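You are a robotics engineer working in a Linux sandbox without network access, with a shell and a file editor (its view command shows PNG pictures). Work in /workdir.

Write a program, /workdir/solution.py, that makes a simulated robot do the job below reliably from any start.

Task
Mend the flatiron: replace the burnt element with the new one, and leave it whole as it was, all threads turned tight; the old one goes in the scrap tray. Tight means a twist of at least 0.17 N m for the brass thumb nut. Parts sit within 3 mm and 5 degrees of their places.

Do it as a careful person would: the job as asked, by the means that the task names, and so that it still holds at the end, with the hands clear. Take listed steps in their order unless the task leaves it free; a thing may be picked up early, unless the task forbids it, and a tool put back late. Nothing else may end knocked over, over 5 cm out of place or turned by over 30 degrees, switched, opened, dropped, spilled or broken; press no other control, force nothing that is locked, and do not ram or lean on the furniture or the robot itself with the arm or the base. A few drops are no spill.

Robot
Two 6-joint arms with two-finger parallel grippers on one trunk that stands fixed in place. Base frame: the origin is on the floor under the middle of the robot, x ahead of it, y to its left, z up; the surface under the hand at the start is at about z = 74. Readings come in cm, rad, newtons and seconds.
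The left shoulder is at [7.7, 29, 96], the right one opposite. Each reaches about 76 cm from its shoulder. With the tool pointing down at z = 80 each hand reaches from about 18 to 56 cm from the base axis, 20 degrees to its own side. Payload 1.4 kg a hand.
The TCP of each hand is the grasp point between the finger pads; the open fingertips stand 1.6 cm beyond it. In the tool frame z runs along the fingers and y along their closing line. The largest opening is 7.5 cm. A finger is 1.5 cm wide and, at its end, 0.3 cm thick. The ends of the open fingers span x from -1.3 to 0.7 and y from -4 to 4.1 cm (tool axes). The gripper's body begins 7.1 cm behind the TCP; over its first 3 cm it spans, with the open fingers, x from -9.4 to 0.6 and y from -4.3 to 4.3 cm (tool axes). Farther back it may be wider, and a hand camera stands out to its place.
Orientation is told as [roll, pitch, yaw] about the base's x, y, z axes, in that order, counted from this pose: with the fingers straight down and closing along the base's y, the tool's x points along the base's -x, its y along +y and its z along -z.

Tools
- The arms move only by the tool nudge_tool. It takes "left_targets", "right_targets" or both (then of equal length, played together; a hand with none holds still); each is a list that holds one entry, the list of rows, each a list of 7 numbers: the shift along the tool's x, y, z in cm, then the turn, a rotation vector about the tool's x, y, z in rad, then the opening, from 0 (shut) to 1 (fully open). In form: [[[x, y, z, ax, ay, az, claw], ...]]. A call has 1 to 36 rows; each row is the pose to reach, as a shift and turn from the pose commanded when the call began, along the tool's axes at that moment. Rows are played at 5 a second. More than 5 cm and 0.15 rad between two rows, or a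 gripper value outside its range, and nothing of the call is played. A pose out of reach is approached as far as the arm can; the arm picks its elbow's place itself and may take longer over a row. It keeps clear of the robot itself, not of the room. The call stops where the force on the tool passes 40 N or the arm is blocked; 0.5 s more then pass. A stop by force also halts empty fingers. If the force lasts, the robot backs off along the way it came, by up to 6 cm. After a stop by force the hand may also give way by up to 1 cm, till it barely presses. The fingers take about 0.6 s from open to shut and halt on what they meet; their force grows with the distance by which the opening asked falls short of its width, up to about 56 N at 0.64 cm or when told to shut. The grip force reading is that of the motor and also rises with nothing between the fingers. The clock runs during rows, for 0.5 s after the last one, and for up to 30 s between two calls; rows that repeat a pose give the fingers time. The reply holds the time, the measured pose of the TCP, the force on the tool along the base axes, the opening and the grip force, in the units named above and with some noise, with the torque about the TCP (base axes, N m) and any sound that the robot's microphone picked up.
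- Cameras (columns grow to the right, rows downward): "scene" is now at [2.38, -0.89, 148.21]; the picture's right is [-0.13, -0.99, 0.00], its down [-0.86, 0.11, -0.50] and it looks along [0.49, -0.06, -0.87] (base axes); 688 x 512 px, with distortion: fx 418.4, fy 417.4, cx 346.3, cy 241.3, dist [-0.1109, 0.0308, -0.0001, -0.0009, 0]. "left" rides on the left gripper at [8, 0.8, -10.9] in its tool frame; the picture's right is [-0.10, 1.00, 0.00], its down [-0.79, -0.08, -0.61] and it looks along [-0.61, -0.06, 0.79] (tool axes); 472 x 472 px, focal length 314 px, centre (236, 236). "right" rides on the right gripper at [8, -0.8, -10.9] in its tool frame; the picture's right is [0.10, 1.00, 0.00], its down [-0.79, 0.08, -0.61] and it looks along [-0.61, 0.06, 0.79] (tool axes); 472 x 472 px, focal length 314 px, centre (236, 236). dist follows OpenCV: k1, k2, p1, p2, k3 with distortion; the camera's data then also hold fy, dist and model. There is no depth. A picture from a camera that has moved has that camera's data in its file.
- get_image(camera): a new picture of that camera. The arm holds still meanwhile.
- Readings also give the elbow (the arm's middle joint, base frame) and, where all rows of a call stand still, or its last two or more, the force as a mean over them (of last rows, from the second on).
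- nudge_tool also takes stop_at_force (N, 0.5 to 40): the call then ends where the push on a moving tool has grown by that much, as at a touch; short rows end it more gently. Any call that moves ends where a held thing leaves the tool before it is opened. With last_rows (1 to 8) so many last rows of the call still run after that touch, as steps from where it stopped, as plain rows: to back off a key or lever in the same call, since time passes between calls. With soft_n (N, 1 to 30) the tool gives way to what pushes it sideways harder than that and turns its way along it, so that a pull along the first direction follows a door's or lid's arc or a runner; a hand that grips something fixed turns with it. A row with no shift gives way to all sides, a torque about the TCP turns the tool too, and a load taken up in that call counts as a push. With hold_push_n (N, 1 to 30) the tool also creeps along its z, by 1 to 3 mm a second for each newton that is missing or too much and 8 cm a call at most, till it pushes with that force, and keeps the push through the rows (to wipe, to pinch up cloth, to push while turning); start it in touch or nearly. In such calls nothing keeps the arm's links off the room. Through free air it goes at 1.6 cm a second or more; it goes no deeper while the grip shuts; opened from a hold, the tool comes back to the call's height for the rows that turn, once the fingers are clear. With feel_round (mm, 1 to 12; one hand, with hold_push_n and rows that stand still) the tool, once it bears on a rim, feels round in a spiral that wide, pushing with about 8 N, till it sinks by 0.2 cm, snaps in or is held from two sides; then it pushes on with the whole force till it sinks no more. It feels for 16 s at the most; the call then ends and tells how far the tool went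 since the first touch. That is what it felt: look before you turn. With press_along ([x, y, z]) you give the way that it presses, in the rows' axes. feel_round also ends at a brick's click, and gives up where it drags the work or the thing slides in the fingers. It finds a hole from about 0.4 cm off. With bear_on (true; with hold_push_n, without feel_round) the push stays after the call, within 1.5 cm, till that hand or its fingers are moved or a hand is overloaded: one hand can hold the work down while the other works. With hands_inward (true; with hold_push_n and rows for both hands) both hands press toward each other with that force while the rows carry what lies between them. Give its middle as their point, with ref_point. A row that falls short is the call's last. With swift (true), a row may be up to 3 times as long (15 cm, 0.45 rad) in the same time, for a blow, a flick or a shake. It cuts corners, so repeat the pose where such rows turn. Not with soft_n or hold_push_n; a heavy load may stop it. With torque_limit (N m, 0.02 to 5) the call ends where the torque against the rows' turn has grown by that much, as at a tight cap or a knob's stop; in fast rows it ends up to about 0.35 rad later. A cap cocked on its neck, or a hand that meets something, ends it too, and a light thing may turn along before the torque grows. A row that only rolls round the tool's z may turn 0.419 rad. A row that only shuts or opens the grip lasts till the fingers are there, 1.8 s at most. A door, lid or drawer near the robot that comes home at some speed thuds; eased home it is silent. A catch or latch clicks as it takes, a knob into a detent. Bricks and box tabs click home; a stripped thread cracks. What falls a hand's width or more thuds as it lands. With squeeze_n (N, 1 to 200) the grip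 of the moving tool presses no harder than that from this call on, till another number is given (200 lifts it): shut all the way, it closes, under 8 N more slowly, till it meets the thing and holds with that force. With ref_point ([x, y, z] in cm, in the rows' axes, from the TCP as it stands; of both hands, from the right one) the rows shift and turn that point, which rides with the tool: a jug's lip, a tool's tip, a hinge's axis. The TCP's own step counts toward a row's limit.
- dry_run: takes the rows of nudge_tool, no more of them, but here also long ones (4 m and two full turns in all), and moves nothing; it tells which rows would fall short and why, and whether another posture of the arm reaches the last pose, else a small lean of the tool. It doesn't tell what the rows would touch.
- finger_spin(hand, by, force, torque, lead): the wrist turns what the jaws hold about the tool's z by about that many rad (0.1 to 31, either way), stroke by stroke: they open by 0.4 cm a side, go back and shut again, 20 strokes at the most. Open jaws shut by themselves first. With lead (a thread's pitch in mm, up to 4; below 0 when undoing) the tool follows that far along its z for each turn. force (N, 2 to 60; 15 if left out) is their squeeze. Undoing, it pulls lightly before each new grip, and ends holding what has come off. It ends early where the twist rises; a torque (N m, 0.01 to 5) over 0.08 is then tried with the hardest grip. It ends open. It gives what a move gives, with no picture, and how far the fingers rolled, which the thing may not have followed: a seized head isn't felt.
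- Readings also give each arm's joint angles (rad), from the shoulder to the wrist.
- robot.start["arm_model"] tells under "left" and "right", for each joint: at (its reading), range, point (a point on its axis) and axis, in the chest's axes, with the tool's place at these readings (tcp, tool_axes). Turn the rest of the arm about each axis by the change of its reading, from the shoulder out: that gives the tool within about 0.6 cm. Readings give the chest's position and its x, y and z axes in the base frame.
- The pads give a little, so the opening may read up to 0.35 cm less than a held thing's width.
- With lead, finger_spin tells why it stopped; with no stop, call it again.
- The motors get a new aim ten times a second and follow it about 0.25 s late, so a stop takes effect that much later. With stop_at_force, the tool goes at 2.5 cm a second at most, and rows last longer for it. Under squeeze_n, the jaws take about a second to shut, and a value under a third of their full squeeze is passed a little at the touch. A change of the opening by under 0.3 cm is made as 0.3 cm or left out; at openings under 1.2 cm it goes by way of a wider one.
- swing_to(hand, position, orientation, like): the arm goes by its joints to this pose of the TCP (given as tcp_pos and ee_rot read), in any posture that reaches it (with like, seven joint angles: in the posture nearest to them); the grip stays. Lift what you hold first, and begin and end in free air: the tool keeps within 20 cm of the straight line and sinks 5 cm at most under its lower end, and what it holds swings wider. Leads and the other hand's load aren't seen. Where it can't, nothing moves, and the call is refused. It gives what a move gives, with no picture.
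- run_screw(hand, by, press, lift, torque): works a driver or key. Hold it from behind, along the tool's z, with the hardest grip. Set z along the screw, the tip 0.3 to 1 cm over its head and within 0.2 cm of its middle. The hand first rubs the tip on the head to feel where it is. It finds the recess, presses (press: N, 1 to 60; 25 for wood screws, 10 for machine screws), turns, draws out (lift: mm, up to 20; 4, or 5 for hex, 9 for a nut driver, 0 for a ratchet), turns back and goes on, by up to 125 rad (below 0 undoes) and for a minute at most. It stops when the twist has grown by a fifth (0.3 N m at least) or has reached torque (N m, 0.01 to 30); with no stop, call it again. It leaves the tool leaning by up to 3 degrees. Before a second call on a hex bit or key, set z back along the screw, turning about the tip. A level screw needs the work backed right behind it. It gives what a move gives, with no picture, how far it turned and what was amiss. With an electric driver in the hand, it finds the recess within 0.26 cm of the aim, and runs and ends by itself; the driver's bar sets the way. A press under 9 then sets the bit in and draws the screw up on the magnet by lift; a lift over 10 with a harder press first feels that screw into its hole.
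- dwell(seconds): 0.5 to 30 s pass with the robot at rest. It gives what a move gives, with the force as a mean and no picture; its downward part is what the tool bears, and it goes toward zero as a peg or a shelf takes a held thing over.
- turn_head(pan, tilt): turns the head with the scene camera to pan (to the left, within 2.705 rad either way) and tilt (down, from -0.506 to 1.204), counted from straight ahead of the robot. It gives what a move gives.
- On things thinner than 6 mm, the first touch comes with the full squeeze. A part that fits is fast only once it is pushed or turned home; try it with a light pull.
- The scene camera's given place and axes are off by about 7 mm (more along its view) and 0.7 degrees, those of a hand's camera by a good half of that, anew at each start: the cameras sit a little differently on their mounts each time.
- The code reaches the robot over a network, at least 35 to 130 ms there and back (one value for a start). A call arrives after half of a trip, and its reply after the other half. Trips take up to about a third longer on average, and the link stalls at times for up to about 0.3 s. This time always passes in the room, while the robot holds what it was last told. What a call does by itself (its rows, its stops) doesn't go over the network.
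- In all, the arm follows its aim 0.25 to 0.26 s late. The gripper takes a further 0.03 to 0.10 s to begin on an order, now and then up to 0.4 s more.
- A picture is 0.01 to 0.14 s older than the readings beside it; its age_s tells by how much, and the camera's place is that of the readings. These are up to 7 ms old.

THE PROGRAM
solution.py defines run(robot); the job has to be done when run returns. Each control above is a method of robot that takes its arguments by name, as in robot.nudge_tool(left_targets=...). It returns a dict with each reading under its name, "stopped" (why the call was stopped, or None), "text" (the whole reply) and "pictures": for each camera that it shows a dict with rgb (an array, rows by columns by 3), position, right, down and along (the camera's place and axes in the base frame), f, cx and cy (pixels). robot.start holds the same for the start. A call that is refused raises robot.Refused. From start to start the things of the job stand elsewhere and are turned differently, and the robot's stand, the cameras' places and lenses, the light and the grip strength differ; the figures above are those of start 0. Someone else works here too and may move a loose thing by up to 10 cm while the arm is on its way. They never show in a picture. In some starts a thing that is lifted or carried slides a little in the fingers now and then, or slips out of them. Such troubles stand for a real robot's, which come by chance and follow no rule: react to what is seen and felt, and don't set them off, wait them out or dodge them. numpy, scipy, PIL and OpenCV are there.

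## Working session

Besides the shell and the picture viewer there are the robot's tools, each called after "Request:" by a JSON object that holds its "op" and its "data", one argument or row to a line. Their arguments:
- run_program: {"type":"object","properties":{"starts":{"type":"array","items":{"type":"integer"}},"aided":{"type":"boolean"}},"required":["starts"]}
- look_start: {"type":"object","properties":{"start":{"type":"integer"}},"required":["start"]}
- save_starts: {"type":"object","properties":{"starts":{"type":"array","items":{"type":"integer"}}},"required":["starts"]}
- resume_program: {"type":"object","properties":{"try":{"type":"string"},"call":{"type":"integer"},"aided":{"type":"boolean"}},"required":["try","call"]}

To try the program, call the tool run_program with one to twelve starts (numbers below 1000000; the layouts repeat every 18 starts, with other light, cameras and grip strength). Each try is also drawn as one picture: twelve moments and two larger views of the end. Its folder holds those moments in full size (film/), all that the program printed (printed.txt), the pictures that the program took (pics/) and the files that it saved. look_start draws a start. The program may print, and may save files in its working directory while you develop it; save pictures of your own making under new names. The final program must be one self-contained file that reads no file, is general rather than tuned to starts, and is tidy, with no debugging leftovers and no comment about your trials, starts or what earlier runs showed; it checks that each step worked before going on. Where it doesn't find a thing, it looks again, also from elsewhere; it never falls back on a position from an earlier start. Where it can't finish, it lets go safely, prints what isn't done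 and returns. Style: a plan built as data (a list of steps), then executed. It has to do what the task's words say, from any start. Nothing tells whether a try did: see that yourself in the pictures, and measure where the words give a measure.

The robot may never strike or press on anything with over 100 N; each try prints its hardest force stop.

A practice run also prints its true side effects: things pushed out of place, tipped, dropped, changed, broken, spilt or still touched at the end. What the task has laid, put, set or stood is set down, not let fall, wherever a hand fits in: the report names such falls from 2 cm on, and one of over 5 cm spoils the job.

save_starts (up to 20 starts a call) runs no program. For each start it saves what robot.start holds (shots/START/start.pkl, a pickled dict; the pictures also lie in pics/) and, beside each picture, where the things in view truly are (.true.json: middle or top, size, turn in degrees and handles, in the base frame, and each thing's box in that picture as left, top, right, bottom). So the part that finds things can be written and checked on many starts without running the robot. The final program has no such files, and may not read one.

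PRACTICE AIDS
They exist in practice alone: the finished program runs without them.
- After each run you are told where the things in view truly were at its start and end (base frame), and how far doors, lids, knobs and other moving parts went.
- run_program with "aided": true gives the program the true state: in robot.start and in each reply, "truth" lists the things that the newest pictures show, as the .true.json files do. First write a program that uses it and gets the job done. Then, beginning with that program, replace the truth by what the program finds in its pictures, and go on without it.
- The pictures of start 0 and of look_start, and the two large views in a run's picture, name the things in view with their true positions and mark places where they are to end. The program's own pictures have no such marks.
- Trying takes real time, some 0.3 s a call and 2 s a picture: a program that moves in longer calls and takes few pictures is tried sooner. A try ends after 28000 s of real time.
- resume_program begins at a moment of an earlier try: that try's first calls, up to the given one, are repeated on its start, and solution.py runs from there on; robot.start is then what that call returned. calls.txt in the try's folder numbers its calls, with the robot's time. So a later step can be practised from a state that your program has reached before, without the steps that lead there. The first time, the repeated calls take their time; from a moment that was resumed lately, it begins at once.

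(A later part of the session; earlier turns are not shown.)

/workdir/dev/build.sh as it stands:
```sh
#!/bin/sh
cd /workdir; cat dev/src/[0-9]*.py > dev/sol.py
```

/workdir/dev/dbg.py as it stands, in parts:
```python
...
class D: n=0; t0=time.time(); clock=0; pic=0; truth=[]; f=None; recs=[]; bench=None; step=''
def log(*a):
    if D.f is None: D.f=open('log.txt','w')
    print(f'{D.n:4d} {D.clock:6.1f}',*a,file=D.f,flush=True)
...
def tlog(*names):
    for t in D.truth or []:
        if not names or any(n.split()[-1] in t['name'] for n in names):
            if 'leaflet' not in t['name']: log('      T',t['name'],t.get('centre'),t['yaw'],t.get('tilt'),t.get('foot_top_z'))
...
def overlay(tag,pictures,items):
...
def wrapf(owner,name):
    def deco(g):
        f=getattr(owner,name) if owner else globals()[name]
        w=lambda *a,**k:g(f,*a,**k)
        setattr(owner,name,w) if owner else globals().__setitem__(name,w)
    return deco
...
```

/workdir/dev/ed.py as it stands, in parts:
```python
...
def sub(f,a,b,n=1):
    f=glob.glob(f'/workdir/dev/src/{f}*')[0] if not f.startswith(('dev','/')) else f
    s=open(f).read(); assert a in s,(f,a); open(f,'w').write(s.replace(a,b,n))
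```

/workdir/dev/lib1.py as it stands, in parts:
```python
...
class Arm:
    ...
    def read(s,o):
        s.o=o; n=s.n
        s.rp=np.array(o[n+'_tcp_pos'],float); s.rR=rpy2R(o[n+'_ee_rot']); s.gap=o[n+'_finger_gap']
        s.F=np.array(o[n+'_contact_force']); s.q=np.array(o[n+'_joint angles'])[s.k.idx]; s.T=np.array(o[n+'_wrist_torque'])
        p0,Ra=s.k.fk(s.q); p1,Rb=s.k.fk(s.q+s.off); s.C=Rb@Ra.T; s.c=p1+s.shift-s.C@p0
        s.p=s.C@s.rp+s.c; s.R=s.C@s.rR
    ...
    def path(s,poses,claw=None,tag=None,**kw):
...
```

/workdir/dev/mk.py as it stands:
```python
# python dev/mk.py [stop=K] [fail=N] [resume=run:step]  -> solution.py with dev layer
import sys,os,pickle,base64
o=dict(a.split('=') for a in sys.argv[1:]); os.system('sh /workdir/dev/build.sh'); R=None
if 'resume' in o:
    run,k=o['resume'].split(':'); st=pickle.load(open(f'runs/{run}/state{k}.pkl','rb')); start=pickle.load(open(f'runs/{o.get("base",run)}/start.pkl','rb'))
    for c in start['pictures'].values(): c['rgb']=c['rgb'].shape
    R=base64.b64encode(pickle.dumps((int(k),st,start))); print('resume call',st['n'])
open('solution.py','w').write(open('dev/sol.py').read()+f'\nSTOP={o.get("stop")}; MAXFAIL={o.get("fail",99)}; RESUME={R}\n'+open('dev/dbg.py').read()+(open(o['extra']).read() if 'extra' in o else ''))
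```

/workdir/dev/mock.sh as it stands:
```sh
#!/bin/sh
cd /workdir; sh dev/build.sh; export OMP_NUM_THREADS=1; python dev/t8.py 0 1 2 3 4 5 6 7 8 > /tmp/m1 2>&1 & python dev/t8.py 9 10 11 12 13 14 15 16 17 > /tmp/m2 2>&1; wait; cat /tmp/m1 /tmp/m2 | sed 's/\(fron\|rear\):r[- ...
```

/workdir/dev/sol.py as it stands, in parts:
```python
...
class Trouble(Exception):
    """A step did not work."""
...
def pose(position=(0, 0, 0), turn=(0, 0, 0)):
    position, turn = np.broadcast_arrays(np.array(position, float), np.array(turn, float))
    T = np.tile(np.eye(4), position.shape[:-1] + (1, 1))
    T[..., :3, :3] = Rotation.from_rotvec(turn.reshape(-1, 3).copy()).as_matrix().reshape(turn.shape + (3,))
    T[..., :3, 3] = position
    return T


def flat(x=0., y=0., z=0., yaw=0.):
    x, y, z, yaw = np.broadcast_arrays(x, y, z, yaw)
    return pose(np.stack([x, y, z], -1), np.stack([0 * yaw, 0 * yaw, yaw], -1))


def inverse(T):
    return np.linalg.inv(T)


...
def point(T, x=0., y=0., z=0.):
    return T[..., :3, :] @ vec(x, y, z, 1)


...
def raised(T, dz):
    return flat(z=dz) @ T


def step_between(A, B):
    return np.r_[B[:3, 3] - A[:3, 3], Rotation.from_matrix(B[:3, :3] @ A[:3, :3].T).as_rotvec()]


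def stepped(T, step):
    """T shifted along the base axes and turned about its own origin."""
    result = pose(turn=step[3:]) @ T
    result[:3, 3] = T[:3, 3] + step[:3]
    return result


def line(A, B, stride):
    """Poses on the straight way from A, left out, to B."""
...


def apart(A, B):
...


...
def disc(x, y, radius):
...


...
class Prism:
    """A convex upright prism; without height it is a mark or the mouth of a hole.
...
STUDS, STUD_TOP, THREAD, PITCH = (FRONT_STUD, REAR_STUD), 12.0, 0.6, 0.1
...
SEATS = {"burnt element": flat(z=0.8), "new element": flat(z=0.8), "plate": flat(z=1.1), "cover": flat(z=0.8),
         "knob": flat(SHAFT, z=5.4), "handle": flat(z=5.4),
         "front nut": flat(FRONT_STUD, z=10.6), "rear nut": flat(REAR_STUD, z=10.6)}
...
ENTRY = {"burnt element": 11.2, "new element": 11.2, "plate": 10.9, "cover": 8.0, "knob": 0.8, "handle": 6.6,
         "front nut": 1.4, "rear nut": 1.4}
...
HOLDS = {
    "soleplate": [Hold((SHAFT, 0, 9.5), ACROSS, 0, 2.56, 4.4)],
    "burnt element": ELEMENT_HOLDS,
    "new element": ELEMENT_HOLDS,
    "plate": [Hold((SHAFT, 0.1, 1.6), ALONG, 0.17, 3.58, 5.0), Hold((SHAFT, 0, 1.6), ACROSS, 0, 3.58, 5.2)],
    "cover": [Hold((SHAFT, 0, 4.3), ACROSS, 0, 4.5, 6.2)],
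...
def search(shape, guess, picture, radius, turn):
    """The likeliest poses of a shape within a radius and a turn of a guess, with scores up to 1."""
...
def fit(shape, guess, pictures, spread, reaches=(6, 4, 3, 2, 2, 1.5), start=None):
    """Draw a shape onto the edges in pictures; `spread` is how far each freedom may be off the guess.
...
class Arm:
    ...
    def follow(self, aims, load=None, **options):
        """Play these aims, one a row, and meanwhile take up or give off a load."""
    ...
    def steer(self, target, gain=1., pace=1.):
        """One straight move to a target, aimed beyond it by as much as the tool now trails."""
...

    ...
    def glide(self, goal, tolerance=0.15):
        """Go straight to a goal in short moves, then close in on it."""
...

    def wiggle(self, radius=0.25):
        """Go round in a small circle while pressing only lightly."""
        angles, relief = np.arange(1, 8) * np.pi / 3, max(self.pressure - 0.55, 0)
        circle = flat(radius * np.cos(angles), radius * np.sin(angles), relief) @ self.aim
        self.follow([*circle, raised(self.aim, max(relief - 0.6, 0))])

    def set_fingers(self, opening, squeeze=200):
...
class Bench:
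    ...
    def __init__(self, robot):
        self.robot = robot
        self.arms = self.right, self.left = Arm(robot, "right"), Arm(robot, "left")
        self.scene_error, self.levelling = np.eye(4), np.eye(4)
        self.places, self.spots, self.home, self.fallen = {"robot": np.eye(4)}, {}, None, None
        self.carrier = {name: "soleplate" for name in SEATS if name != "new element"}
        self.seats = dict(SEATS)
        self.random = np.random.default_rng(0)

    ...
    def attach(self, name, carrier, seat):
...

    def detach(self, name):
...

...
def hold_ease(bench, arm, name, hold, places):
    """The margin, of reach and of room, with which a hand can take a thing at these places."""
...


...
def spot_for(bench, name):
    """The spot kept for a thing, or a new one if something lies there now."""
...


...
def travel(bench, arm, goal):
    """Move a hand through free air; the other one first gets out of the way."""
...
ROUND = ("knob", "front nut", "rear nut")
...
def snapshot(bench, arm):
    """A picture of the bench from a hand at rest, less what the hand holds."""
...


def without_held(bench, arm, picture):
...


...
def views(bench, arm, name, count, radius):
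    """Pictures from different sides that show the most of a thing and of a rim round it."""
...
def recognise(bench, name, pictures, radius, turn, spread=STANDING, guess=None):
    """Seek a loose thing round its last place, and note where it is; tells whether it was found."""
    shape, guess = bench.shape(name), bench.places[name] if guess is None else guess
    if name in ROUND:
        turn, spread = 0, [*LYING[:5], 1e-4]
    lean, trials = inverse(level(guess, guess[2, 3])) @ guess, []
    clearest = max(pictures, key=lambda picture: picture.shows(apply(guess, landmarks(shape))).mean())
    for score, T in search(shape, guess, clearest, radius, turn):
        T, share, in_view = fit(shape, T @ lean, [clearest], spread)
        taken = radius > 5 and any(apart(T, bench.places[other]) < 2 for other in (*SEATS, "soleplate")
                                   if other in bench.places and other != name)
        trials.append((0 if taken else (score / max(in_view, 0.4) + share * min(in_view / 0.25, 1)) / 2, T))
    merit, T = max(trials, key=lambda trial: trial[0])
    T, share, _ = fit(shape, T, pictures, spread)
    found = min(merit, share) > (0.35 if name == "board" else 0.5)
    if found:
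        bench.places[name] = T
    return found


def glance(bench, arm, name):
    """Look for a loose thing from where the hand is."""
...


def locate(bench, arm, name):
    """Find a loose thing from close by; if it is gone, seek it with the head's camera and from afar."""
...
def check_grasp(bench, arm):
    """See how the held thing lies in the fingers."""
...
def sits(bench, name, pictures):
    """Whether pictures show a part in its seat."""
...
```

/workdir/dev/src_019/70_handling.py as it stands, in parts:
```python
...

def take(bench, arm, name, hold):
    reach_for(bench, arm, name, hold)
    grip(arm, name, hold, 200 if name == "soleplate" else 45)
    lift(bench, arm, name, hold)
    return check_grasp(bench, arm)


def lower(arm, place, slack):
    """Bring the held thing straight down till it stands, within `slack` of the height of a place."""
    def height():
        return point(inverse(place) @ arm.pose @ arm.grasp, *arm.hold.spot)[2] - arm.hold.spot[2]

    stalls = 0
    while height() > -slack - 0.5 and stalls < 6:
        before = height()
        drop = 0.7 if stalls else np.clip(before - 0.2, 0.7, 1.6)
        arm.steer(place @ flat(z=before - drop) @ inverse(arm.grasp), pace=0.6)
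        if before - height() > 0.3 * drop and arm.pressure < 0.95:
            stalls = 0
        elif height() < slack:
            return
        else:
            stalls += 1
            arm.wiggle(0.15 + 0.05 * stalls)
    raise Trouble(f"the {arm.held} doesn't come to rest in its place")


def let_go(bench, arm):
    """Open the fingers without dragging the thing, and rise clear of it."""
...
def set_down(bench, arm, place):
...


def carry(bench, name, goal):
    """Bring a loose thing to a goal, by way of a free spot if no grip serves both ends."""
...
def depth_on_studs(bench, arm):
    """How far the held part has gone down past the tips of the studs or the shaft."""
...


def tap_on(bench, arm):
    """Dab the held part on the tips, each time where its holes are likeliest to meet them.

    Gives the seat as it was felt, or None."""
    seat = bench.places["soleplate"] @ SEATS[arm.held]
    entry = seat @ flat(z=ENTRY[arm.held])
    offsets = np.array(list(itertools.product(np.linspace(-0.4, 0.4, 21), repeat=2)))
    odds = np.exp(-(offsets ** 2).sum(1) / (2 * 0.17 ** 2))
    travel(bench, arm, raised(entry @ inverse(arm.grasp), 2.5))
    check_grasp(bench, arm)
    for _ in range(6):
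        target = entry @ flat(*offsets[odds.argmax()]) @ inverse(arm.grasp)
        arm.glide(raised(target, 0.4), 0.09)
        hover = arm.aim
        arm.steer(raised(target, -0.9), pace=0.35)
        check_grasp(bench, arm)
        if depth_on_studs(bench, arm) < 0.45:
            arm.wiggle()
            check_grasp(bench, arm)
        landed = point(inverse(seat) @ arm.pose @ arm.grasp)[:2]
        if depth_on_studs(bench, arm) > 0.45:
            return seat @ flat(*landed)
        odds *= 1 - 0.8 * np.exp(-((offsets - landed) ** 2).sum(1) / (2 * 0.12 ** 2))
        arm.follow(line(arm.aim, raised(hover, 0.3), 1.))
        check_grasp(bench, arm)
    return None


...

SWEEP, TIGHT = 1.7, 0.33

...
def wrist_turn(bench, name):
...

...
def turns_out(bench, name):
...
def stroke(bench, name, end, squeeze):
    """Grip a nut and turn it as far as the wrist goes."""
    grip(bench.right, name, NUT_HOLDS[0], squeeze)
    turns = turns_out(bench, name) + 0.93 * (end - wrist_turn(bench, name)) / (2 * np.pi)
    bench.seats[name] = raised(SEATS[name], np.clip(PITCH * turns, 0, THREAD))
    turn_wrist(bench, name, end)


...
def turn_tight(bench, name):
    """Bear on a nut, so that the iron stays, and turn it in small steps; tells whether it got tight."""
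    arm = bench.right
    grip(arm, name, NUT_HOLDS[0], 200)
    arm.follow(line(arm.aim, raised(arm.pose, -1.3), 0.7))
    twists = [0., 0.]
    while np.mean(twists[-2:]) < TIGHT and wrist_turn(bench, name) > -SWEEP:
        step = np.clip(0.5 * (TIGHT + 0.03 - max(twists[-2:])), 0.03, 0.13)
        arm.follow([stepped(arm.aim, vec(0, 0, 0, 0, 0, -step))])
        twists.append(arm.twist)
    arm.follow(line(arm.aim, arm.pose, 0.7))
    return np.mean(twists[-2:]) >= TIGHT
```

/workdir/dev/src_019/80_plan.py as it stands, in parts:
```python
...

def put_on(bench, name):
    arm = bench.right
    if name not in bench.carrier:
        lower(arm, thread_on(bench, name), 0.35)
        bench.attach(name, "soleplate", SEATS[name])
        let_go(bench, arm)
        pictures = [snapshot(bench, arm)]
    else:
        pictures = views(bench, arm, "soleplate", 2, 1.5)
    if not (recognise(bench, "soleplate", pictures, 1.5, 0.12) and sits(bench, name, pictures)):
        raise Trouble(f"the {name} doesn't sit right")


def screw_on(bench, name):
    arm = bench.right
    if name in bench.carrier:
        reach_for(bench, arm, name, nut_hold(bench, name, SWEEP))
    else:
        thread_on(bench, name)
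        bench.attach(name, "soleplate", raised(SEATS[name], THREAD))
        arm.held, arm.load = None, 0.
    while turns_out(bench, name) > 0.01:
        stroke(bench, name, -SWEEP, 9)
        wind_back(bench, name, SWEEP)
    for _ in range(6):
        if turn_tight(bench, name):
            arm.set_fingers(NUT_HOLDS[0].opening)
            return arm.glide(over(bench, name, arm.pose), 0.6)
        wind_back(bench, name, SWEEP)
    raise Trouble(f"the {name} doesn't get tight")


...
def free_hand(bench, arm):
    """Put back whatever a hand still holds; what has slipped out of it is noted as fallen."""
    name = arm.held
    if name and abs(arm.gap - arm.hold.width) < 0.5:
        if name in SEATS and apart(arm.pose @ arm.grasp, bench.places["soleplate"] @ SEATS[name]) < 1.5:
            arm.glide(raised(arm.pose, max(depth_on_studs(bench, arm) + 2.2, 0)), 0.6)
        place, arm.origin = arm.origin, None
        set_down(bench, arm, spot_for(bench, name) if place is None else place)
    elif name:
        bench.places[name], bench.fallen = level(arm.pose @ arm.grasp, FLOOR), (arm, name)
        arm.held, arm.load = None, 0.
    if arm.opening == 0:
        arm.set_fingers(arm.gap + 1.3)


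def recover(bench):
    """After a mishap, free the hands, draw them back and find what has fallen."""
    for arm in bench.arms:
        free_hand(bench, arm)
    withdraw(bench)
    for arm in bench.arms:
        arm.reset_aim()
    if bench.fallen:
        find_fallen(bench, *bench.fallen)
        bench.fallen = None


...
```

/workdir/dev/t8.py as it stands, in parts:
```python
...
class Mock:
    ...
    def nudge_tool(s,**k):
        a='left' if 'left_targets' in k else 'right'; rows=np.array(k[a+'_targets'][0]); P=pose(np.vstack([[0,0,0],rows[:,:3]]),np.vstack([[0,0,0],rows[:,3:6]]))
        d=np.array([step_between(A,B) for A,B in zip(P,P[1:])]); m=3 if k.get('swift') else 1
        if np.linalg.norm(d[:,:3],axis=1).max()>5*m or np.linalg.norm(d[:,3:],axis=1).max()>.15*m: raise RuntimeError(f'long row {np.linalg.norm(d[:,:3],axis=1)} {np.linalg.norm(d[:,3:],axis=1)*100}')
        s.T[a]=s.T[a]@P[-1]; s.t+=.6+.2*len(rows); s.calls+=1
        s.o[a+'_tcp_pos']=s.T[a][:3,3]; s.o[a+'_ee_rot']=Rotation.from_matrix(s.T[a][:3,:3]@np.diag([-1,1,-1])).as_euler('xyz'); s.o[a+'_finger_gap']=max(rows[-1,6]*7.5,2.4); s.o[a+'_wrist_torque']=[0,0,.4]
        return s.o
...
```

View /workdir/view/m.png

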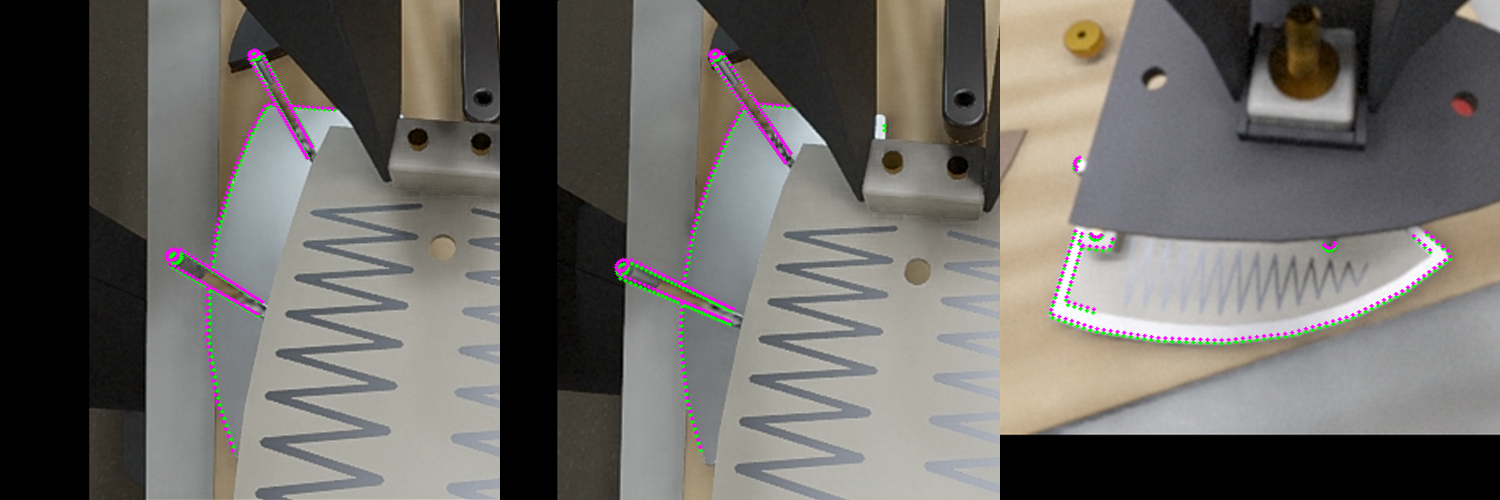

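```bash
cd /workdir; cat > /tmp/e.py <<'E'
import sys,re; sys.path.insert(0,'dev')
from ed import sub
sub('60','''    for score, T in search(shape, guess, clearest, radius, turn):
        T, share, in_view = fit(shape, T @ lean, [clearest], spread)
''','''    for score, T in [*search(shape, guess, clearest, radius, turn), (0.15, guess @ inverse(lean))]:
        T, share, in_view = fit(shape, T @ lean, [clearest], spread)
''')
sub('40','''    def wiggle(self, radius=0.25):
        """Go round in a small circle while pressing only lightly."""
        angles, relief = np.arange(1, 8) * np.pi / 3, max(self.pressure - 0.55, 0)
        circle = flat(radius * np.cos(angles), radius * np.sin(angles), relief) @ self.aim
        self.follow([*circle, raised(self.aim, max(relief - 0.6, 0))])
''','''    def jiggle(self, reach, bearing, rounds=4):
        """Ease off what the tool rests on, then come down again while rocking to and fro."""
        rows = np.arange(4 * rounds + 1)
        across = reach * np.sin(rows * np.pi / 2) * np.exp(1j * (bearing + 0.3 * rows))
        steps = np.c_[across.real, across.imag, np.linspace(0.25, -0.5, len(rows)), 0 * rows, 0 * rows,
                      0.05 * reach * np.sin(rows * 3 * np.pi / 8)]
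        self.follow([*(stepped(self.pose, step) for step in steps), raised(self.pose, -0.8)])
''')
sub('70','stalls < 6','stalls < 8')
sub('70','arm.wiggle(0.15 + 0.05 * stalls)','arm.jiggle(0.3 + 0.06 * stalls, stalls)')
s=open('dev/src/70_handling.py').read()
a=s.index('def tap_on'); b=s.index('# ----',a)
s=s[:a]+'''def sight_shaft(seat, picture):
    """The knob's seat as the tip of the shaft shows it, for the thermostat has play."""
    tip = [Prism(disc(0, 0, 0.3), ENTRY["knob"], ENTRY["knob"])]
    trials = [fit(tip, seat, [picture], [0.3, 0.3, 1e-3, 1e-4, 1e-4, 1e-4], (2, 2, 1.5, 1.5), seat @ flat(x, y))
              for x, y in itertools.product((0, -0.12, 0.12), repeat=2)]
    shifts = [point(inverse(seat) @ T) for T, share, in_view in trials if share * in_view > 0.7]
    return seat @ pose(np.median(shifts, axis=0)) if shifts else seat


def sight_seat(bench, arm):
    """Hover over the iron and see where the held part's seat is. A wide part has to go aside for that."""
    def seat():
        return bench.places["soleplate"] @ SEATS[name]

    def hover():
        height = ENTRY[name] + 1.5 * arm.hold.width if name in ROUND else STUD_TOP + 2.5 - SEATS[name][2, 3]
        travel(bench, arm, seat() @ flat(z=height) @ inverse(arm.grasp))
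        return without_held(bench, arm, check_grasp(bench, arm))

    name = arm.held
    picture = hover()
    if name in (*ROUND, "handle") and recognise(bench, "soleplate", [picture], 1.5, 0.12):
        return sight_shaft(seat(), picture) if name == "knob" else seat()
    if not recognise(bench, "soleplate", views(bench, arm, "soleplate", 2, 0.5), 4, 0.2):
        bench.lost = arm, "soleplate"
        raise Trouble("the iron isn't where it was")
    hover()
    return seat()


def dab(bench, arm, seat):
    """Try to start the held part over a seat; tells where it came down and whether it went on."""
    target = seat @ flat(z=ENTRY[arm.held]) @ inverse(arm.grasp)
    arm.glide(raised(target, 0.4), 0.09)
    hover = arm.aim
    arm.steer(raised(target, -0.9), pace=0.35)
    check_grasp(bench, arm)
    landing = arm.pose @ arm.grasp
    if depth_on_studs(bench, arm) < 0.45:
        arm.jiggle(0.3, bench.random.uniform(0, np.pi), 2)
        check_grasp(bench, arm)
    if depth_on_studs(bench, arm) > 0.45:
        return arm.pose @ arm.grasp, True
    arm.follow(line(arm.aim, raised(hover, 0.4), 1.))
    check_grasp(bench, arm)
    return landing, False


def catch_chance(misses):
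    return 0.85 * np.exp(-(np.linalg.norm(misses, axis=-1) / 0.15) ** 4)


def thread_on(bench, name):
    """Fetch a part and dab it on the tips, each time where it is likeliest to go on; gives its seat as felt."""
    arm, hold = bench.right, HOLDS[name][0]
    if hold_ease(bench, arm, name, hold, bench.places[name]) < -0.1:
        carry(bench, name, spot_for(bench, name))
    take(bench, arm, name, hold)
    offsets = np.array(list(itertools.product(np.linspace(-0.4, 0.4, 21), repeat=2)))
    odds, drift = np.exp(-(offsets ** 2).sum(1) / 0.02), np.zeros(2)
    for _ in range(4):
        seat, odds = sight_seat(bench, arm), np.sqrt(odds)
        for _ in range(5):
            best = offsets[np.argmax(catch_chance(offsets[:, None] - offsets) @ odds)]
            landing, went_on = dab(bench, arm, seat @ flat(*best - drift))
            landed = point(inverse(seat) @ landing)[:2]
            if went_on:
                return seat @ flat(*landed)
            odds *= 1 - catch_chance(offsets - landed)
            drift += 0.5 * (landed - best)
    raise Trouble(f"the {name} doesn't go on")


'''+s[b:]
open('dev/src/70_handling.py','w').write(s)
sub('70','0.93 * (end','0.99 * (end')
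sub('70','SWEEP, TIGHT = 1.7, 0.33','SWEEP, TIGHT, WRIST_SPRING = 1.7, 0.33, 7.2')
sub('70','twists.append(arm.twist)','twists.append((arm.twist + WRIST_SPRING * step_between(arm.aim, arm.pose)[5]) / 2)')
sub('80','''    while turns_out(bench, name) > 0.01:
        stroke(bench, name, -SWEEP, 9)
''','''    while turns_out(bench, name) > 0.2:
        to_go = 2 * np.pi * (turns_out(bench, name) - 0.12)
        stroke(bench, name, max(wrist_turn(bench, name) - to_go, -SWEEP), 12)
''')
s=open('dev/src/80_plan.py').read()
a=s.index('def put_on'); b=s.index('def screw_on')
s=s[:a]+'''def put_on(bench, name):
    arm = bench.right
    if name in bench.carrier:
        return
    lower(arm, thread_on(bench, name), 0.35)
    bench.attach(name, "soleplate", SEATS[name])
    let_go(bench, arm)
    pictures = [snapshot(bench, arm)]
    if not (recognise(bench, "soleplate", pictures, 1.5, 0.12) and sits(bench, name, pictures)):
        bench.detach(name)
        bench.lost = arm, name
        raise Trouble(f"the {name} doesn't sit right")


'''+s[b:]
s=s.replace('bench.fallen','bench.lost').replace('find_fallen','find_lost').replace('noted as fallen','noted as lost').replace('find what has fallen','find what is lost')
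open('dev/src/80_plan.py','w').write(s)
sub('50','self.fallen','self.lost'); sub('60','find_fallen','find_lost')
sub('70','''        take(bench, arm, name, hold)
        set_down(bench, arm, place)

''','''        take(bench, arm, name, hold)
        set_down(bench, arm, place)
        if not glance(bench, arm, name):
            locate(bench, arm, name)
        if apart(bench.places[name], place) > 1.5:
            raise Trouble(f"the {name} isn't where it was put")

''')
E
python /tmp/e.py; sed -i 's/wiggle/jiggle/' dev/taps.py; sh dev/mock.sh
```

```text
0 957 797 arr 3s 1 2.5 [297, 762, 921, 154] iron [ 27.2 -26.5] -111 sole:r3.1/-0.25 !! tighten the front nut: the front nut doesn't get tight
1 973 794 arr 3s 1 2.1 [300, 852, 905, 119] iron [ 32.5 -43.9] -144 sole:r3.1/0 !! tighten the front nut: the front nut doesn't get tight
2 961 798 arr 3s 1 2.2 [297, 760, 926, 157] iron [ 30.1 -27.8] -124 sole:r3.1/-0.25 !! tighten the front nut: the front nut doesn't get tight
3 965 796 arr 7s 4 2.3 [272, 864, 1051, 143] iron [ 34.2 -21.4] -110 sole:r3.1/-0.25 !! tighten the front nut: the front nut doesn't get tight
4 968 797 arr 5s 3 2.2 [300, 829, 1046, 198] iron [ 35.3 -28.6] -110 sole:r0.0/0.25 !! tighten the front nut: the front nut doesn't get tight
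5 964 794 arr 20s 16 1.9 [218, 915, 1090, 116] iron [ 37.  -31.6] -122 sole:r3.1/0 !! tighten the front nut: the front nut doesn't get tight
6 970 794 arr 3s 1 2.4 [300, 924, 971, 141] iron [ 33.4 -29.1] -107 sole:r3.1/0 !! tighten the front nut: the front nut doesn't get tight
7 988 811 arr 21s 16 1.8 [207, 923, 1078, 152] iron [ 36.9 -31.6] -113 sole:r0.0/0 new :r1.6/-0.25 !! tighten the front nut: the front nut doesn't get tight
8 975 797 arr 4s 2 2.4 [248, 782, 1001, 216] iron [ 26.6 -33.1] -95 sole:r3.1/-0.5 !! tighten the front nut: the front nut doesn't get tight
9 956 797 arr 3s 1 2.1 [288, 778, 862, 155] iron [ 26.2 -27.9] -107 sole:r3.1/0 !! tighten the front nut: the front nut doesn't get tight
10 959 794 arr 3s 1 2.4 [300, 684, 786, 145] iron [ 28.  -27.7] -101 sole:r3.1/0 !! tighten the front nut: the front nut doesn't get tight
11 970 795 arr 3s 1 2.3 [300, 757, 823, 108] iron [ 26.2 -31.3] -98 sole:r3.1/0 !! tighten the front nut: the front nut doesn't get tight
12 963 796 arr 3s 1 2.3 [292, 836, 1047, 134] iron [ 29.4 -28.3] -109 sole:r3.1/-0.25 !! tighten the front nut: the front nut doesn't get tight
13 959 794 arr 5s 2 2.3 [286, 816, 934, 125] iron [ 26.6 -27.5] -110 sole:r3.1/0 !! tighten the front nut: the front nut doesn't get tight
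14 968 803 arr 19s 16 1.3 [136, 578, 772, 85] iron [ 27.4 -17.1] -83 sole:r3.1/-0.25 !! tighten the front nut: the front nut doesn't get tight
15 967 798 arr 4s 2 2.3 [282, 838, 1052, 199] iron [ 31.1 -18.7] -101 sole:r3.1/-0.5 !! tighten the front nut: the front nut doesn't get tight
16 957 795 arr 2s 1 2.5 [285, 866, 908, 152] iron [ 30.2 -29.4] -91 sole:r3.1/0 !! tighten the front nut: the front nut doesn't get tight
17 989 816 arr 21s 16 1.2 [98, 883, 1131, 120] iron [ 39.6 -26.8] -114 sole:r0.0/0.5 new :r1.6/-0.5 !! tighten the front nut: the front nut doesn't get tight
```

```bash
cd /workdir; sed -i 's/\[0,0,\.4\]/[0,0,.8]/' dev/t8.py; python dev/t8.py 14 | sed 's/\(fron\|rear\):r[-0-9./]* *//g' | cut -c1-200; cat >> dev/dbg.py <<'E'
@wrapf(None,'sight_shaft')
def _(f,seat,P):
    T=f(seat,P); log('SHAFT',point(inverse(seat)@T),np.array([r[1]*r[2] for r in D.recs[-9:]]),overlay('shaft',[P],[([Prism(disc(0,0,.3),.8,.8)],T)])); tlog('thermostat','knob','soleplate'); return T
E
python dev/mk.py fail=9; df -h /workdir | tail -1; du -sh runs
```

```text
14 928 648 arr 23s 16 1.3 [136, 578, 772, 85] iron [ 27.4 -17.1] -83 sole:r3.1/-0.25 burn:l3.1/-0.5 burn:r0.0/-0.7 sole:r3.1/-0.25
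/dev/vda        252G  4.5G   77G   6% /
1.8G	runs
```

Request:
{"op": "run_program", "data": {
  "starts": [41,42,44,46,47,48,49,50,51,52],
  "aided": true
}}

```text
start 41: the program ran to its end; ended at 1247 s after 940 calls; force stops 0; side effects: none; picture: runs/020_start41/film.png
truly, at the start (base frame, cm): soleplate middle [42.3, -11.0, 80.9], turned -93.0 degrees; new element middle [57.0, -47.4, 76.6], turned -93.0 degrees; chrome cover middle [42.3, -11.0, 78.0], turned -93.0 degrees; red heat knob middle [42.4, -10.1, 80.9], turned -93.0 degrees; black iron handle middle [42.4, -9.8, 82.9], turned -93.0 degrees; brass thumb nut middle [42.6, -5.4, 86.3], turned -93.0 degrees; brass thumb nut middle [42.1, -14.8, 86.3], turned -93.0 degrees; scrap top [59.0, 11.9, 75.3], turned -93.0 degrees; iron repair board middle [48.5, -16.7, 74.8], turned -93.0 degrees; scrap tray middle [59.0, 11.9, 76.3], turned -93.0 degrees
truly, at the end (base frame, cm): soleplate middle [42.2, -10.9, 80.9], turned -93.0 degrees; chrome cover middle [42.1, -11.0, 78.0], turned -93.0 degrees; red heat knob middle [42.1, -10.0, 80.9], turned -92.0 degrees; black iron handle middle [42.2, -9.8, 82.9], turned -93.0 degrees; brass thumb nut middle [42.4, -5.3, 86.3], turned -99.0 degrees; brass thumb nut middle [42.0, -14.7, 86.3], turned -146.0 degrees; burnt element middle [58.8, 12.3, 76.2], turned -92.0 degrees; scrap top [59.0, 12.1, 75.3], turned -93.0 degrees; iron repair board middle [48.5, -16.7, 74.8], turned -93.0 degrees
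The iron is mended.

start 42: the program ran to its end; ended at 1164 s after 897 calls; force stops 0; side effects: none; picture: runs/020_start42/film.png
truly, at the start (base frame, cm): soleplate middle [42.1, -13.1, 80.9], turned -45.0 degrees; new element middle [54.9, -47.5, 76.6], turned -88.0 degrees; chrome cover middle [42.1, -13.1, 78.0], turned -45.0 degrees; red heat knob middle [41.5, -12.4, 80.9], turned -45.0 degrees; black iron handle middle [41.3, -12.2, 82.9], turned -45.0 degrees; brass thumb nut middle [38.1, -9.1, 86.3], turned -45.0 degrees; brass thumb nut middle [44.8, -15.7, 86.3], turned -45.0 degrees; scrap top [51.6, 11.7, 75.3], turned -88.0 degrees; iron repair board middle [43.7, -17.6, 74.8], turned -88.0 degrees; scrap tray middle [51.6, 11.7, 76.3], turned -88.0 degrees; iron leaflet middle [69.4, -16.6, 87.3], turned -88.0 degrees
truly, at the end (base frame, cm): soleplate middle [42.0, -13.1, 80.9], turned -44.0 degrees; chrome cover middle [42.0, -13.1, 78.0], turned -44.0 degrees; red heat knob middle [41.3, -12.4, 80.9], turned -45.0 degrees; black iron handle middle [41.1, -12.3, 82.9], turned -44.0 degrees; brass thumb nut middle [37.9, -9.2, 86.3], turned -55.0 degrees; brass thumb nut middle [44.7, -15.7, 86.3], turned -31.0 degrees; burnt element middle [51.1, 11.7, 76.2], turned -88.0 degrees; scrap top [51.6, 11.6, 75.3], turned -88.0 degrees; iron repair board middle [43.7, -17.6, 74.8], turned -88.0 degrees
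The iron is mended.

start 44: the program ran to its end; ended at 1203 s after 933 calls; force stops 0; side effects: none; picture: runs/020_start44/film.png
truly, at the start (base frame, cm): soleplate middle [45.9, 2.4, 80.9], turned -98.0 degrees; new element middle [47.0, -32.7, 76.6], turned -94.0 degrees; chrome cover middle [45.9, 2.4, 78.0], turned -98.0 degrees; red heat knob middle [46.1, 3.4, 80.9], turned -98.0 degrees; black iron handle middle [46.1, 3.6, 82.9], turned -98.0 degrees; brass thumb nut middle [46.7, 8.0, 86.3], turned -98.0 degrees; brass thumb nut middle [45.4, -1.3, 86.3], turned -98.0 degrees; scrap top [50.6, 26.5, 75.3], turned -94.0 degrees; iron repair board middle [39.3, -1.8, 74.8], turned -94.0 degrees; scrap tray middle [50.6, 26.5, 76.3], turned -94.0 degrees; iron leaflet middle [65.0, -3.7, 87.3], turned -94.0 degrees
truly, at the end (base frame, cm): soleplate middle [46.0, 2.3, 80.9], turned -99.0 degrees; chrome cover middle [45.9, 2.2, 78.0], turned -99.0 degrees; red heat knob middle [46.1, 3.2, 80.9], turned -98.0 degrees; black iron handle middle [46.2, 3.4, 82.9], turned -99.0 degrees; brass thumb nut middle [46.8, 7.9, 86.3], turned -80.0 degrees; brass thumb nut middle [45.4, -1.4, 86.3], turned -84.0 degrees; burnt element middle [49.8, 26.8, 76.2], turned -94.0 degrees; scrap top [50.6, 26.5, 75.3], turned -94.0 degrees; scrap tray middle [50.6, 26.5, 76.3], turned -94.0 degrees
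The iron is mended.

start 46: the program ran to its end; ended at 1324 s after 1009 calls; force stops 0; side effects: none; picture: runs/020_start46/film.png
truly, at the start (base frame, cm): soleplate middle [39.9, -13.1, 80.9], turned -82.0 degrees; new element middle [43.5, -48.7, 76.6], turned -90.0 degrees; chrome cover middle [39.9, -13.1, 78.0], turned -82.0 degrees; red heat knob middle [39.8, -12.2, 80.9], turned -82.0 degrees; black iron handle middle [39.7, -12.0, 82.9], turned -82.0 degrees; brass thumb nut middle [39.1, -7.6, 86.3], turned -82.0 degrees; brass thumb nut middle [40.4, -16.9, 86.3], turned -82.0 degrees; scrap top [42.4, 10.6, 75.3], turned -90.0 degrees; iron repair board middle [33.4, -18.4, 74.8], turned -90.0 degrees; scrap tray middle [42.4, 10.6, 76.3], turned -90.0 degrees; iron leaflet middle [59.1, -18.4, 87.3], turned -90.0 degrees
truly, at the end (base frame, cm): soleplate middle [39.9, -12.8, 80.9], turned -81.0 degrees; chrome cover middle [39.8, -12.8, 78.0], turned -82.0 degrees; red heat knob middle [39.7, -11.8, 80.9], turned -81.0 degrees; black iron handle middle [39.7, -11.7, 82.9], turned -82.0 degrees; brass thumb nut middle [39.0, -7.3, 86.3], turned -88.0 degrees; brass thumb nut middle [40.4, -16.5, 86.3], turned -60.0 degrees; burnt element middle [41.9, 11.1, 76.2], turned 90.0 degrees; scrap top [42.4, 10.9, 75.3], turned -90.0 degrees; iron repair board middle [33.4, -18.4, 74.8], turned -90.0 degrees; iron leaflet middle [59.1, -18.4, 87.3], turned -90.0 degrees; scrap tray middle [42.4, 10.9, 76.3], turned -90.0 degrees
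Couldn't put on the handle: the handle has been moved.
Couldn't scrap the burnt element: the burnt element doesn't come to rest in its place.
Couldn't scrap the burnt element: the burnt element doesn't come to rest in its place.
The iron is mended.

start 47: the program ran to its end; ended at 1117 s after 870 calls; force stops 0; side effects: none; picture: runs/020_start47/film.png
truly, at the start (base frame, cm): soleplate middle [35.6, -12.2, 80.9], turned -72.0 degrees; new element middle [48.0, -47.3, 76.6], turned -85.0 degrees; chrome cover middle [35.6, -12.2, 78.0], turned -72.0 degrees; red heat knob middle [35.3, -11.4, 80.9], turned -72.0 degrees; black iron handle middle [35.2, -11.1, 82.9], turned -72.0 degrees; brass thumb nut middle [33.9, -6.9, 86.3], turned -72.0 degrees; brass thumb nut middle [36.7, -15.8, 86.3], turned -72.0 degrees; scrap top [41.6, 11.7, 75.3], turned -85.0 degrees; iron repair board middle [35.2, -18.0, 74.8], turned -85.0 degrees; scrap tray middle [41.6, 11.7, 76.3], turned -85.0 degrees; iron leaflet middle [60.9, -15.7, 87.3], turned -85.0 degrees
truly, at the end (base frame, cm): soleplate middle [35.3, -12.2, 80.9], turned -72.0 degrees; chrome cover middle [35.3, -12.3, 78.0], turned -72.0 degrees; red heat knob middle [35.0, -11.2, 80.9], turned -72.0 degrees; black iron handle middle [35.0, -11.1, 82.9], turned -72.0 degrees; brass thumb nut middle [33.5, -6.9, 86.3], turned -75.0 degrees; brass thumb nut middle [36.5, -15.8, 86.3], turned -52.0 degrees; burnt element middle [41.3, 11.3, 76.2], turned -84.0 degrees; scrap top [41.6, 11.7, 75.3], turned -85.0 degrees; iron repair board middle [35.2, -18.0, 74.8], turned -85.0 degrees; scrap tray middle [41.6, 11.7, 76.3], turned -85.0 degrees
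The iron is mended.

start 48: the program ran to its end; ended at 1448 s after 1153 calls; force stops 0; side effects: none; picture: runs/020_start48/film.png
truly, at the start (base frame, cm): soleplate middle [37.7, -0.8, 80.9], turned -77.0 degrees; new element middle [50.7, -36.4, 76.6], turned -88.0 degrees; chrome cover middle [37.7, -0.8, 78.0], turned -77.0 degrees; red heat knob middle [37.5, 0.1, 80.9], turned -77.0 degrees; black iron handle middle [37.4, 0.3, 82.9], turned -77.0 degrees; brass thumb nut middle [36.4, 4.6, 86.3], turned -77.0 degrees; brass thumb nut middle [38.5, -4.5, 86.3], turned -77.0 degrees; scrap top [47.3, 22.8, 75.3], turned -88.0 degrees; iron repair board middle [39.5, -6.5, 74.8], turned -88.0 degrees; scrap tray middle [47.3, 22.8, 76.3], turned -88.0 degrees; iron leaflet middle [65.2, -5.5, 87.3], turned -88.0 degrees
truly, at the end (base frame, cm): soleplate middle [37.5, -0.4, 80.9], turned -77.0 degrees; chrome cover middle [37.5, -0.4, 78.0], turned -76.0 degrees; red heat knob middle [37.3, 0.5, 80.9], turned -76.0 degrees; black iron handle middle [37.2, 0.8, 82.9], turned -76.0 degrees; brass thumb nut middle [36.2, 5.1, 86.3], turned -33.0 degrees; brass thumb nut middle [38.3, -4.0, 86.3], turned 104.0 degrees; burnt element middle [47.6, 22.8, 76.2], turned -88.0 degrees; scrap top [47.3, 22.8, 75.3], turned -88.0 degrees; scrap tray middle [47.3, 22.8, 76.3], turned -88.0 degrees; iron repair board middle [39.5, -6.5, 74.8], turned -88.0 degrees
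Couldn't take off the handle: the right arm was stopped: stopped in row 3 (right hand): the held thing left the tool; the commanded pose is now the measured one.
Couldn't take off the cover: the right arm was stopped: stopped in row 1 (right hand): the held thing left the tool; the commanded pose is now the measured one.
Couldn't tighten the front nut: the right arm was stopped: stopped in row 7 (right hand): the held thing left the tool; the commanded pose is now the measured one.
Couldn't tighten the front nut: the front nut is not to be seen.
Couldn't tighten the front nut: the front nut is not to be seen.
Couldn't tighten the front nut: row 1 steps farther than a row can; nothing moved.
The iron is mended.

start 49: the program ran to its end; ended at 772 s after 540 calls; force stops 0; side effects: none; picture: runs/020_start49/film.png
truly, at the start (base frame, cm): soleplate middle [38.3, -8.5, 80.9], turned -104.0 degrees; new element middle [46.8, -44.3, 76.6], turned -91.0 degrees; chrome cover middle [38.3, -8.5, 78.0], turned -104.0 degrees; red heat knob middle [38.5, -7.6, 80.9], turned -104.0 degrees; black iron handle middle [38.6, -7.4, 82.9], turned -104.0 degrees; brass thumb nut middle [39.7, -3.1, 86.3], turned -104.0 degrees; brass thumb nut middle [37.4, -12.2, 86.3], turned -104.0 degrees; scrap top [47.2, 15.0, 75.3], turned -91.0 degrees; iron repair board middle [37.5, -13.8, 74.8], turned -91.0 degrees; scrap tray middle [47.2, 15.0, 76.3], turned -91.0 degrees; iron leaflet middle [63.2, -14.4, 87.3], turned -91.0 degrees
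truly, at the end (base frame, cm): soleplate middle [29.7, -16.0, 80.9], turned -117.0 degrees; new element middle [46.8, -44.3, 76.6], turned -91.0 degrees; pressure plate middle [28.7, -37.0, 76.0], turned -132.0 degrees; thermostat middle [30.0, -35.6, 78.1], turned -133.0 degrees; chrome cover middle [28.2, 5.2, 77.2], turned -113.0 degrees; red heat knob middle [47.6, -6.0, 75.5], turned -80.0 degrees; black iron handle middle [48.9, -19.3, 77.5], turned -92.0 degrees; brass thumb nut middle [39.7, -20.6, 75.7], turned -179.0 degrees; brass thumb nut middle [31.8, -48.8, 75.7], turned -164.0 degrees; burnt element middle [29.5, -36.2, 75.8], turned -132.0 degrees; scrap top [47.2, 15.0, 75.3], turned -91.0 degrees; iron repair board middle [37.5, -13.8, 74.8], turned -91.0 degrees; scrap tray middle [47.2, 15.0, 76.3], turned -91.0 degrees
Couldn't take off the burnt element: the fingers missed the burnt element.
Couldn't take off the burnt element: the fingers missed the burnt element.
Couldn't take off the burnt element: the fingers missed the burnt element.
Couldn't take off the burnt element: the fingers missed the burnt element.
Couldn't take off the burnt element: the fingers missed the burnt element.
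Couldn't take off the burnt element: the fingers missed the burnt element.
Not done: take off the burnt element; put on the new element; free the plate; put on the plate; put on the cover; put on the knob; put on the handle; tighten the front nut; tighten the rear nut; scrap the burnt element; put the iron back; inspect the iron; draw the hands back.

start 50: the program ran to its end; ended at 1227 s after 971 calls; force stops 0; side effects: none; picture: runs/020_start50/film.png
truly, at the start (base frame, cm): soleplate middle [42.7, -3.7, 80.9], turned -140.0 degrees; new element middle [26.8, -38.0, 76.6], turned -138.0 degrees; chrome cover middle [42.7, -3.7, 78.0], turned -140.0 degrees; red heat knob middle [43.4, -3.1, 80.9], turned -140.0 degrees; black iron handle middle [43.6, -2.9, 82.9], turned -140.0 degrees; brass thumb nut middle [47.0, 0.0, 86.3], turned -140.0 degrees; brass thumb nut middle [39.8, -6.1, 86.3], turned -140.0 degrees; scrap top [70.3, 2.2, 75.3], turned -138.0 degrees; iron repair board middle [42.7, -10.4, 74.8], turned -138.0 degrees; iron leaflet middle [59.8, -29.5, 87.3], turned -138.0 degrees
truly, at the end (base frame, cm): soleplate middle [26.8, -17.4, 80.9], turned -84.0 degrees; chrome cover middle [26.9, -17.5, 78.0], turned -84.0 degrees; red heat knob middle [26.7, -16.5, 80.9], turned -85.0 degrees; black iron handle middle [26.7, -16.2, 82.9], turned -84.0 degrees; brass thumb nut middle [26.2, -11.8, 86.3], turned -71.0 degrees; brass thumb nut middle [27.2, -21.2, 86.3], turned -137.0 degrees; burnt element middle [38.2, -16.7, 75.8], turned -102.0 degrees; scrap top [70.3, 2.2, 75.3], turned -138.0 degrees; iron leaflet middle [59.8, -29.5, 87.3], turned -138.0 degrees; iron repair board middle [42.7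, -10.4, 74.8], turned -138.0 degrees
Couldn't scrap the burnt element: no hand can move the burnt element.
Couldn't scrap the burnt element: no hand can move the burnt element.
Couldn't scrap the burnt element: no hand can move the burnt element.
Couldn't scrap the burnt element: no hand can move the burnt element.
Couldn't scrap the burnt element: no hand can move the burnt element.
Couldn't scrap the burnt element: no hand can move the burnt element.
Not done: scrap the burnt element; put the iron back; inspect the iron; draw the hands back.

start 51: the program ran to its end; ended at 1228 s after 919 calls; force stops 0; side effects: none; picture: runs/020_start51/film.png
truly, at the start (base frame, cm): soleplate middle [46.3, -3.3, 80.9], turned -101.0 degrees; new element middle [50.0, -39.1, 76.6], turned -95.0 degrees; chrome cover middle [46.3, -3.3, 78.0], turned -101.0 degrees; red heat knob middle [46.5, -2.4, 80.9], turned -101.0 degrees; black iron handle middle [46.6, -2.1, 82.9], turned -101.0 degrees; brass thumb nut middle [47.5, 2.2, 86.3], turned -101.0 degrees; brass thumb nut middle [45.6, -7.0, 86.3], turned -101.0 degrees; scrap top [54.1, 20.1, 75.3], turned -95.0 degrees; iron repair board middle [42.6, -8.0, 74.8], turned -95.0 degrees; scrap tray middle [54.1, 20.1, 76.3], turned -95.0 degrees; iron leaflet middle [68.3, -10.2, 87.3], turned -95.0 degrees
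truly, at the end (base frame, cm): soleplate middle [46.3, -3.4, 80.9], turned -101.0 degrees; chrome cover middle [46.3, -3.3, 78.0], turned -102.0 degrees; red heat knob middle [46.5, -2.5, 80.9], turned -102.0 degrees; black iron handle middle [46.5, -2.2, 82.9], turned -101.0 degrees; brass thumb nut middle [47.3, 2.1, 86.3], turned -106.0 degrees; brass thumb nut middle [45.5, -7.1, 86.3], turned -74.0 degrees; burnt element middle [53.8, 20.1, 76.2], turned -95.0 degrees; scrap top [54.1, 20.1, 75.3], turned -95.0 degrees; scrap tray middle [54.1, 20.1, 76.3], turned -95.0 degrees; iron repair board middle [42.6, -8.0, 74.8], turned -95.0 degrees
Couldn't take off the handle: the right arm was stopped: stopped in row 1 (right hand): the held thing left the tool; the commanded pose is now the measured one.
The iron is mended.

start 52: the program ran to its end; ended at 1218 s after 954 calls; force stops 0; side effects: none; picture: runs/020_start52/film.png
truly, at the start (base frame, cm): soleplate middle [35.4, -7.0, 80.9], turned -89.0 degrees; new element middle [51.1, -48.0, 76.6], turned -89.0 degrees; chrome cover middle [35.4, -7.0, 78.0], turned -89.0 degrees; red heat knob middle [35.4, -6.1, 80.9], turned -89.0 degrees; black iron handle middle [35.4, -5.8, 82.9], turned -89.0 degrees; brass thumb nut middle [35.3, -1.4, 86.3], turned -89.0 degrees; brass thumb nut middle [35.5, -10.8, 86.3], turned -89.0 degrees; scrap top [48.7, 11.3, 75.3], turned -89.0 degrees; iron repair board middle [40.4, -17.9, 74.8], turned -89.0 degrees; scrap tray middle [48.7, 11.3, 76.3], turned -89.0 degrees; iron leaflet middle [66.1, -17.3, 87.3], turned -89.0 degrees
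truly, at the end (base frame, cm): soleplate middle [35.4, -6.6, 80.9], turned -89.0 degrees; chrome cover middle [35.5, -6.6, 78.0], turned -89.0 degrees; red heat knob middle [35.5, -5.6, 80.9], turned -89.0 degrees; black iron handle middle [35.5, -5.4, 82.9], turned -88.0 degrees; brass thumb nut middle [35.3, -0.9, 86.3], turned -69.0 degrees; brass thumb nut middle [35.5, -10.3, 86.3], turned -72.0 degrees; burnt element middle [49.1, 11.3, 76.2], turned -89.0 degrees; scrap top [48.7, 11.3, 75.3], turned -89.0 degrees; iron repair board middle [40.4, -18.0, 74.8], turned -89.0 degrees; scrap tray middle [48.7, 11.3, 76.3], turned -89.0 degrees
The iron is mended.
```

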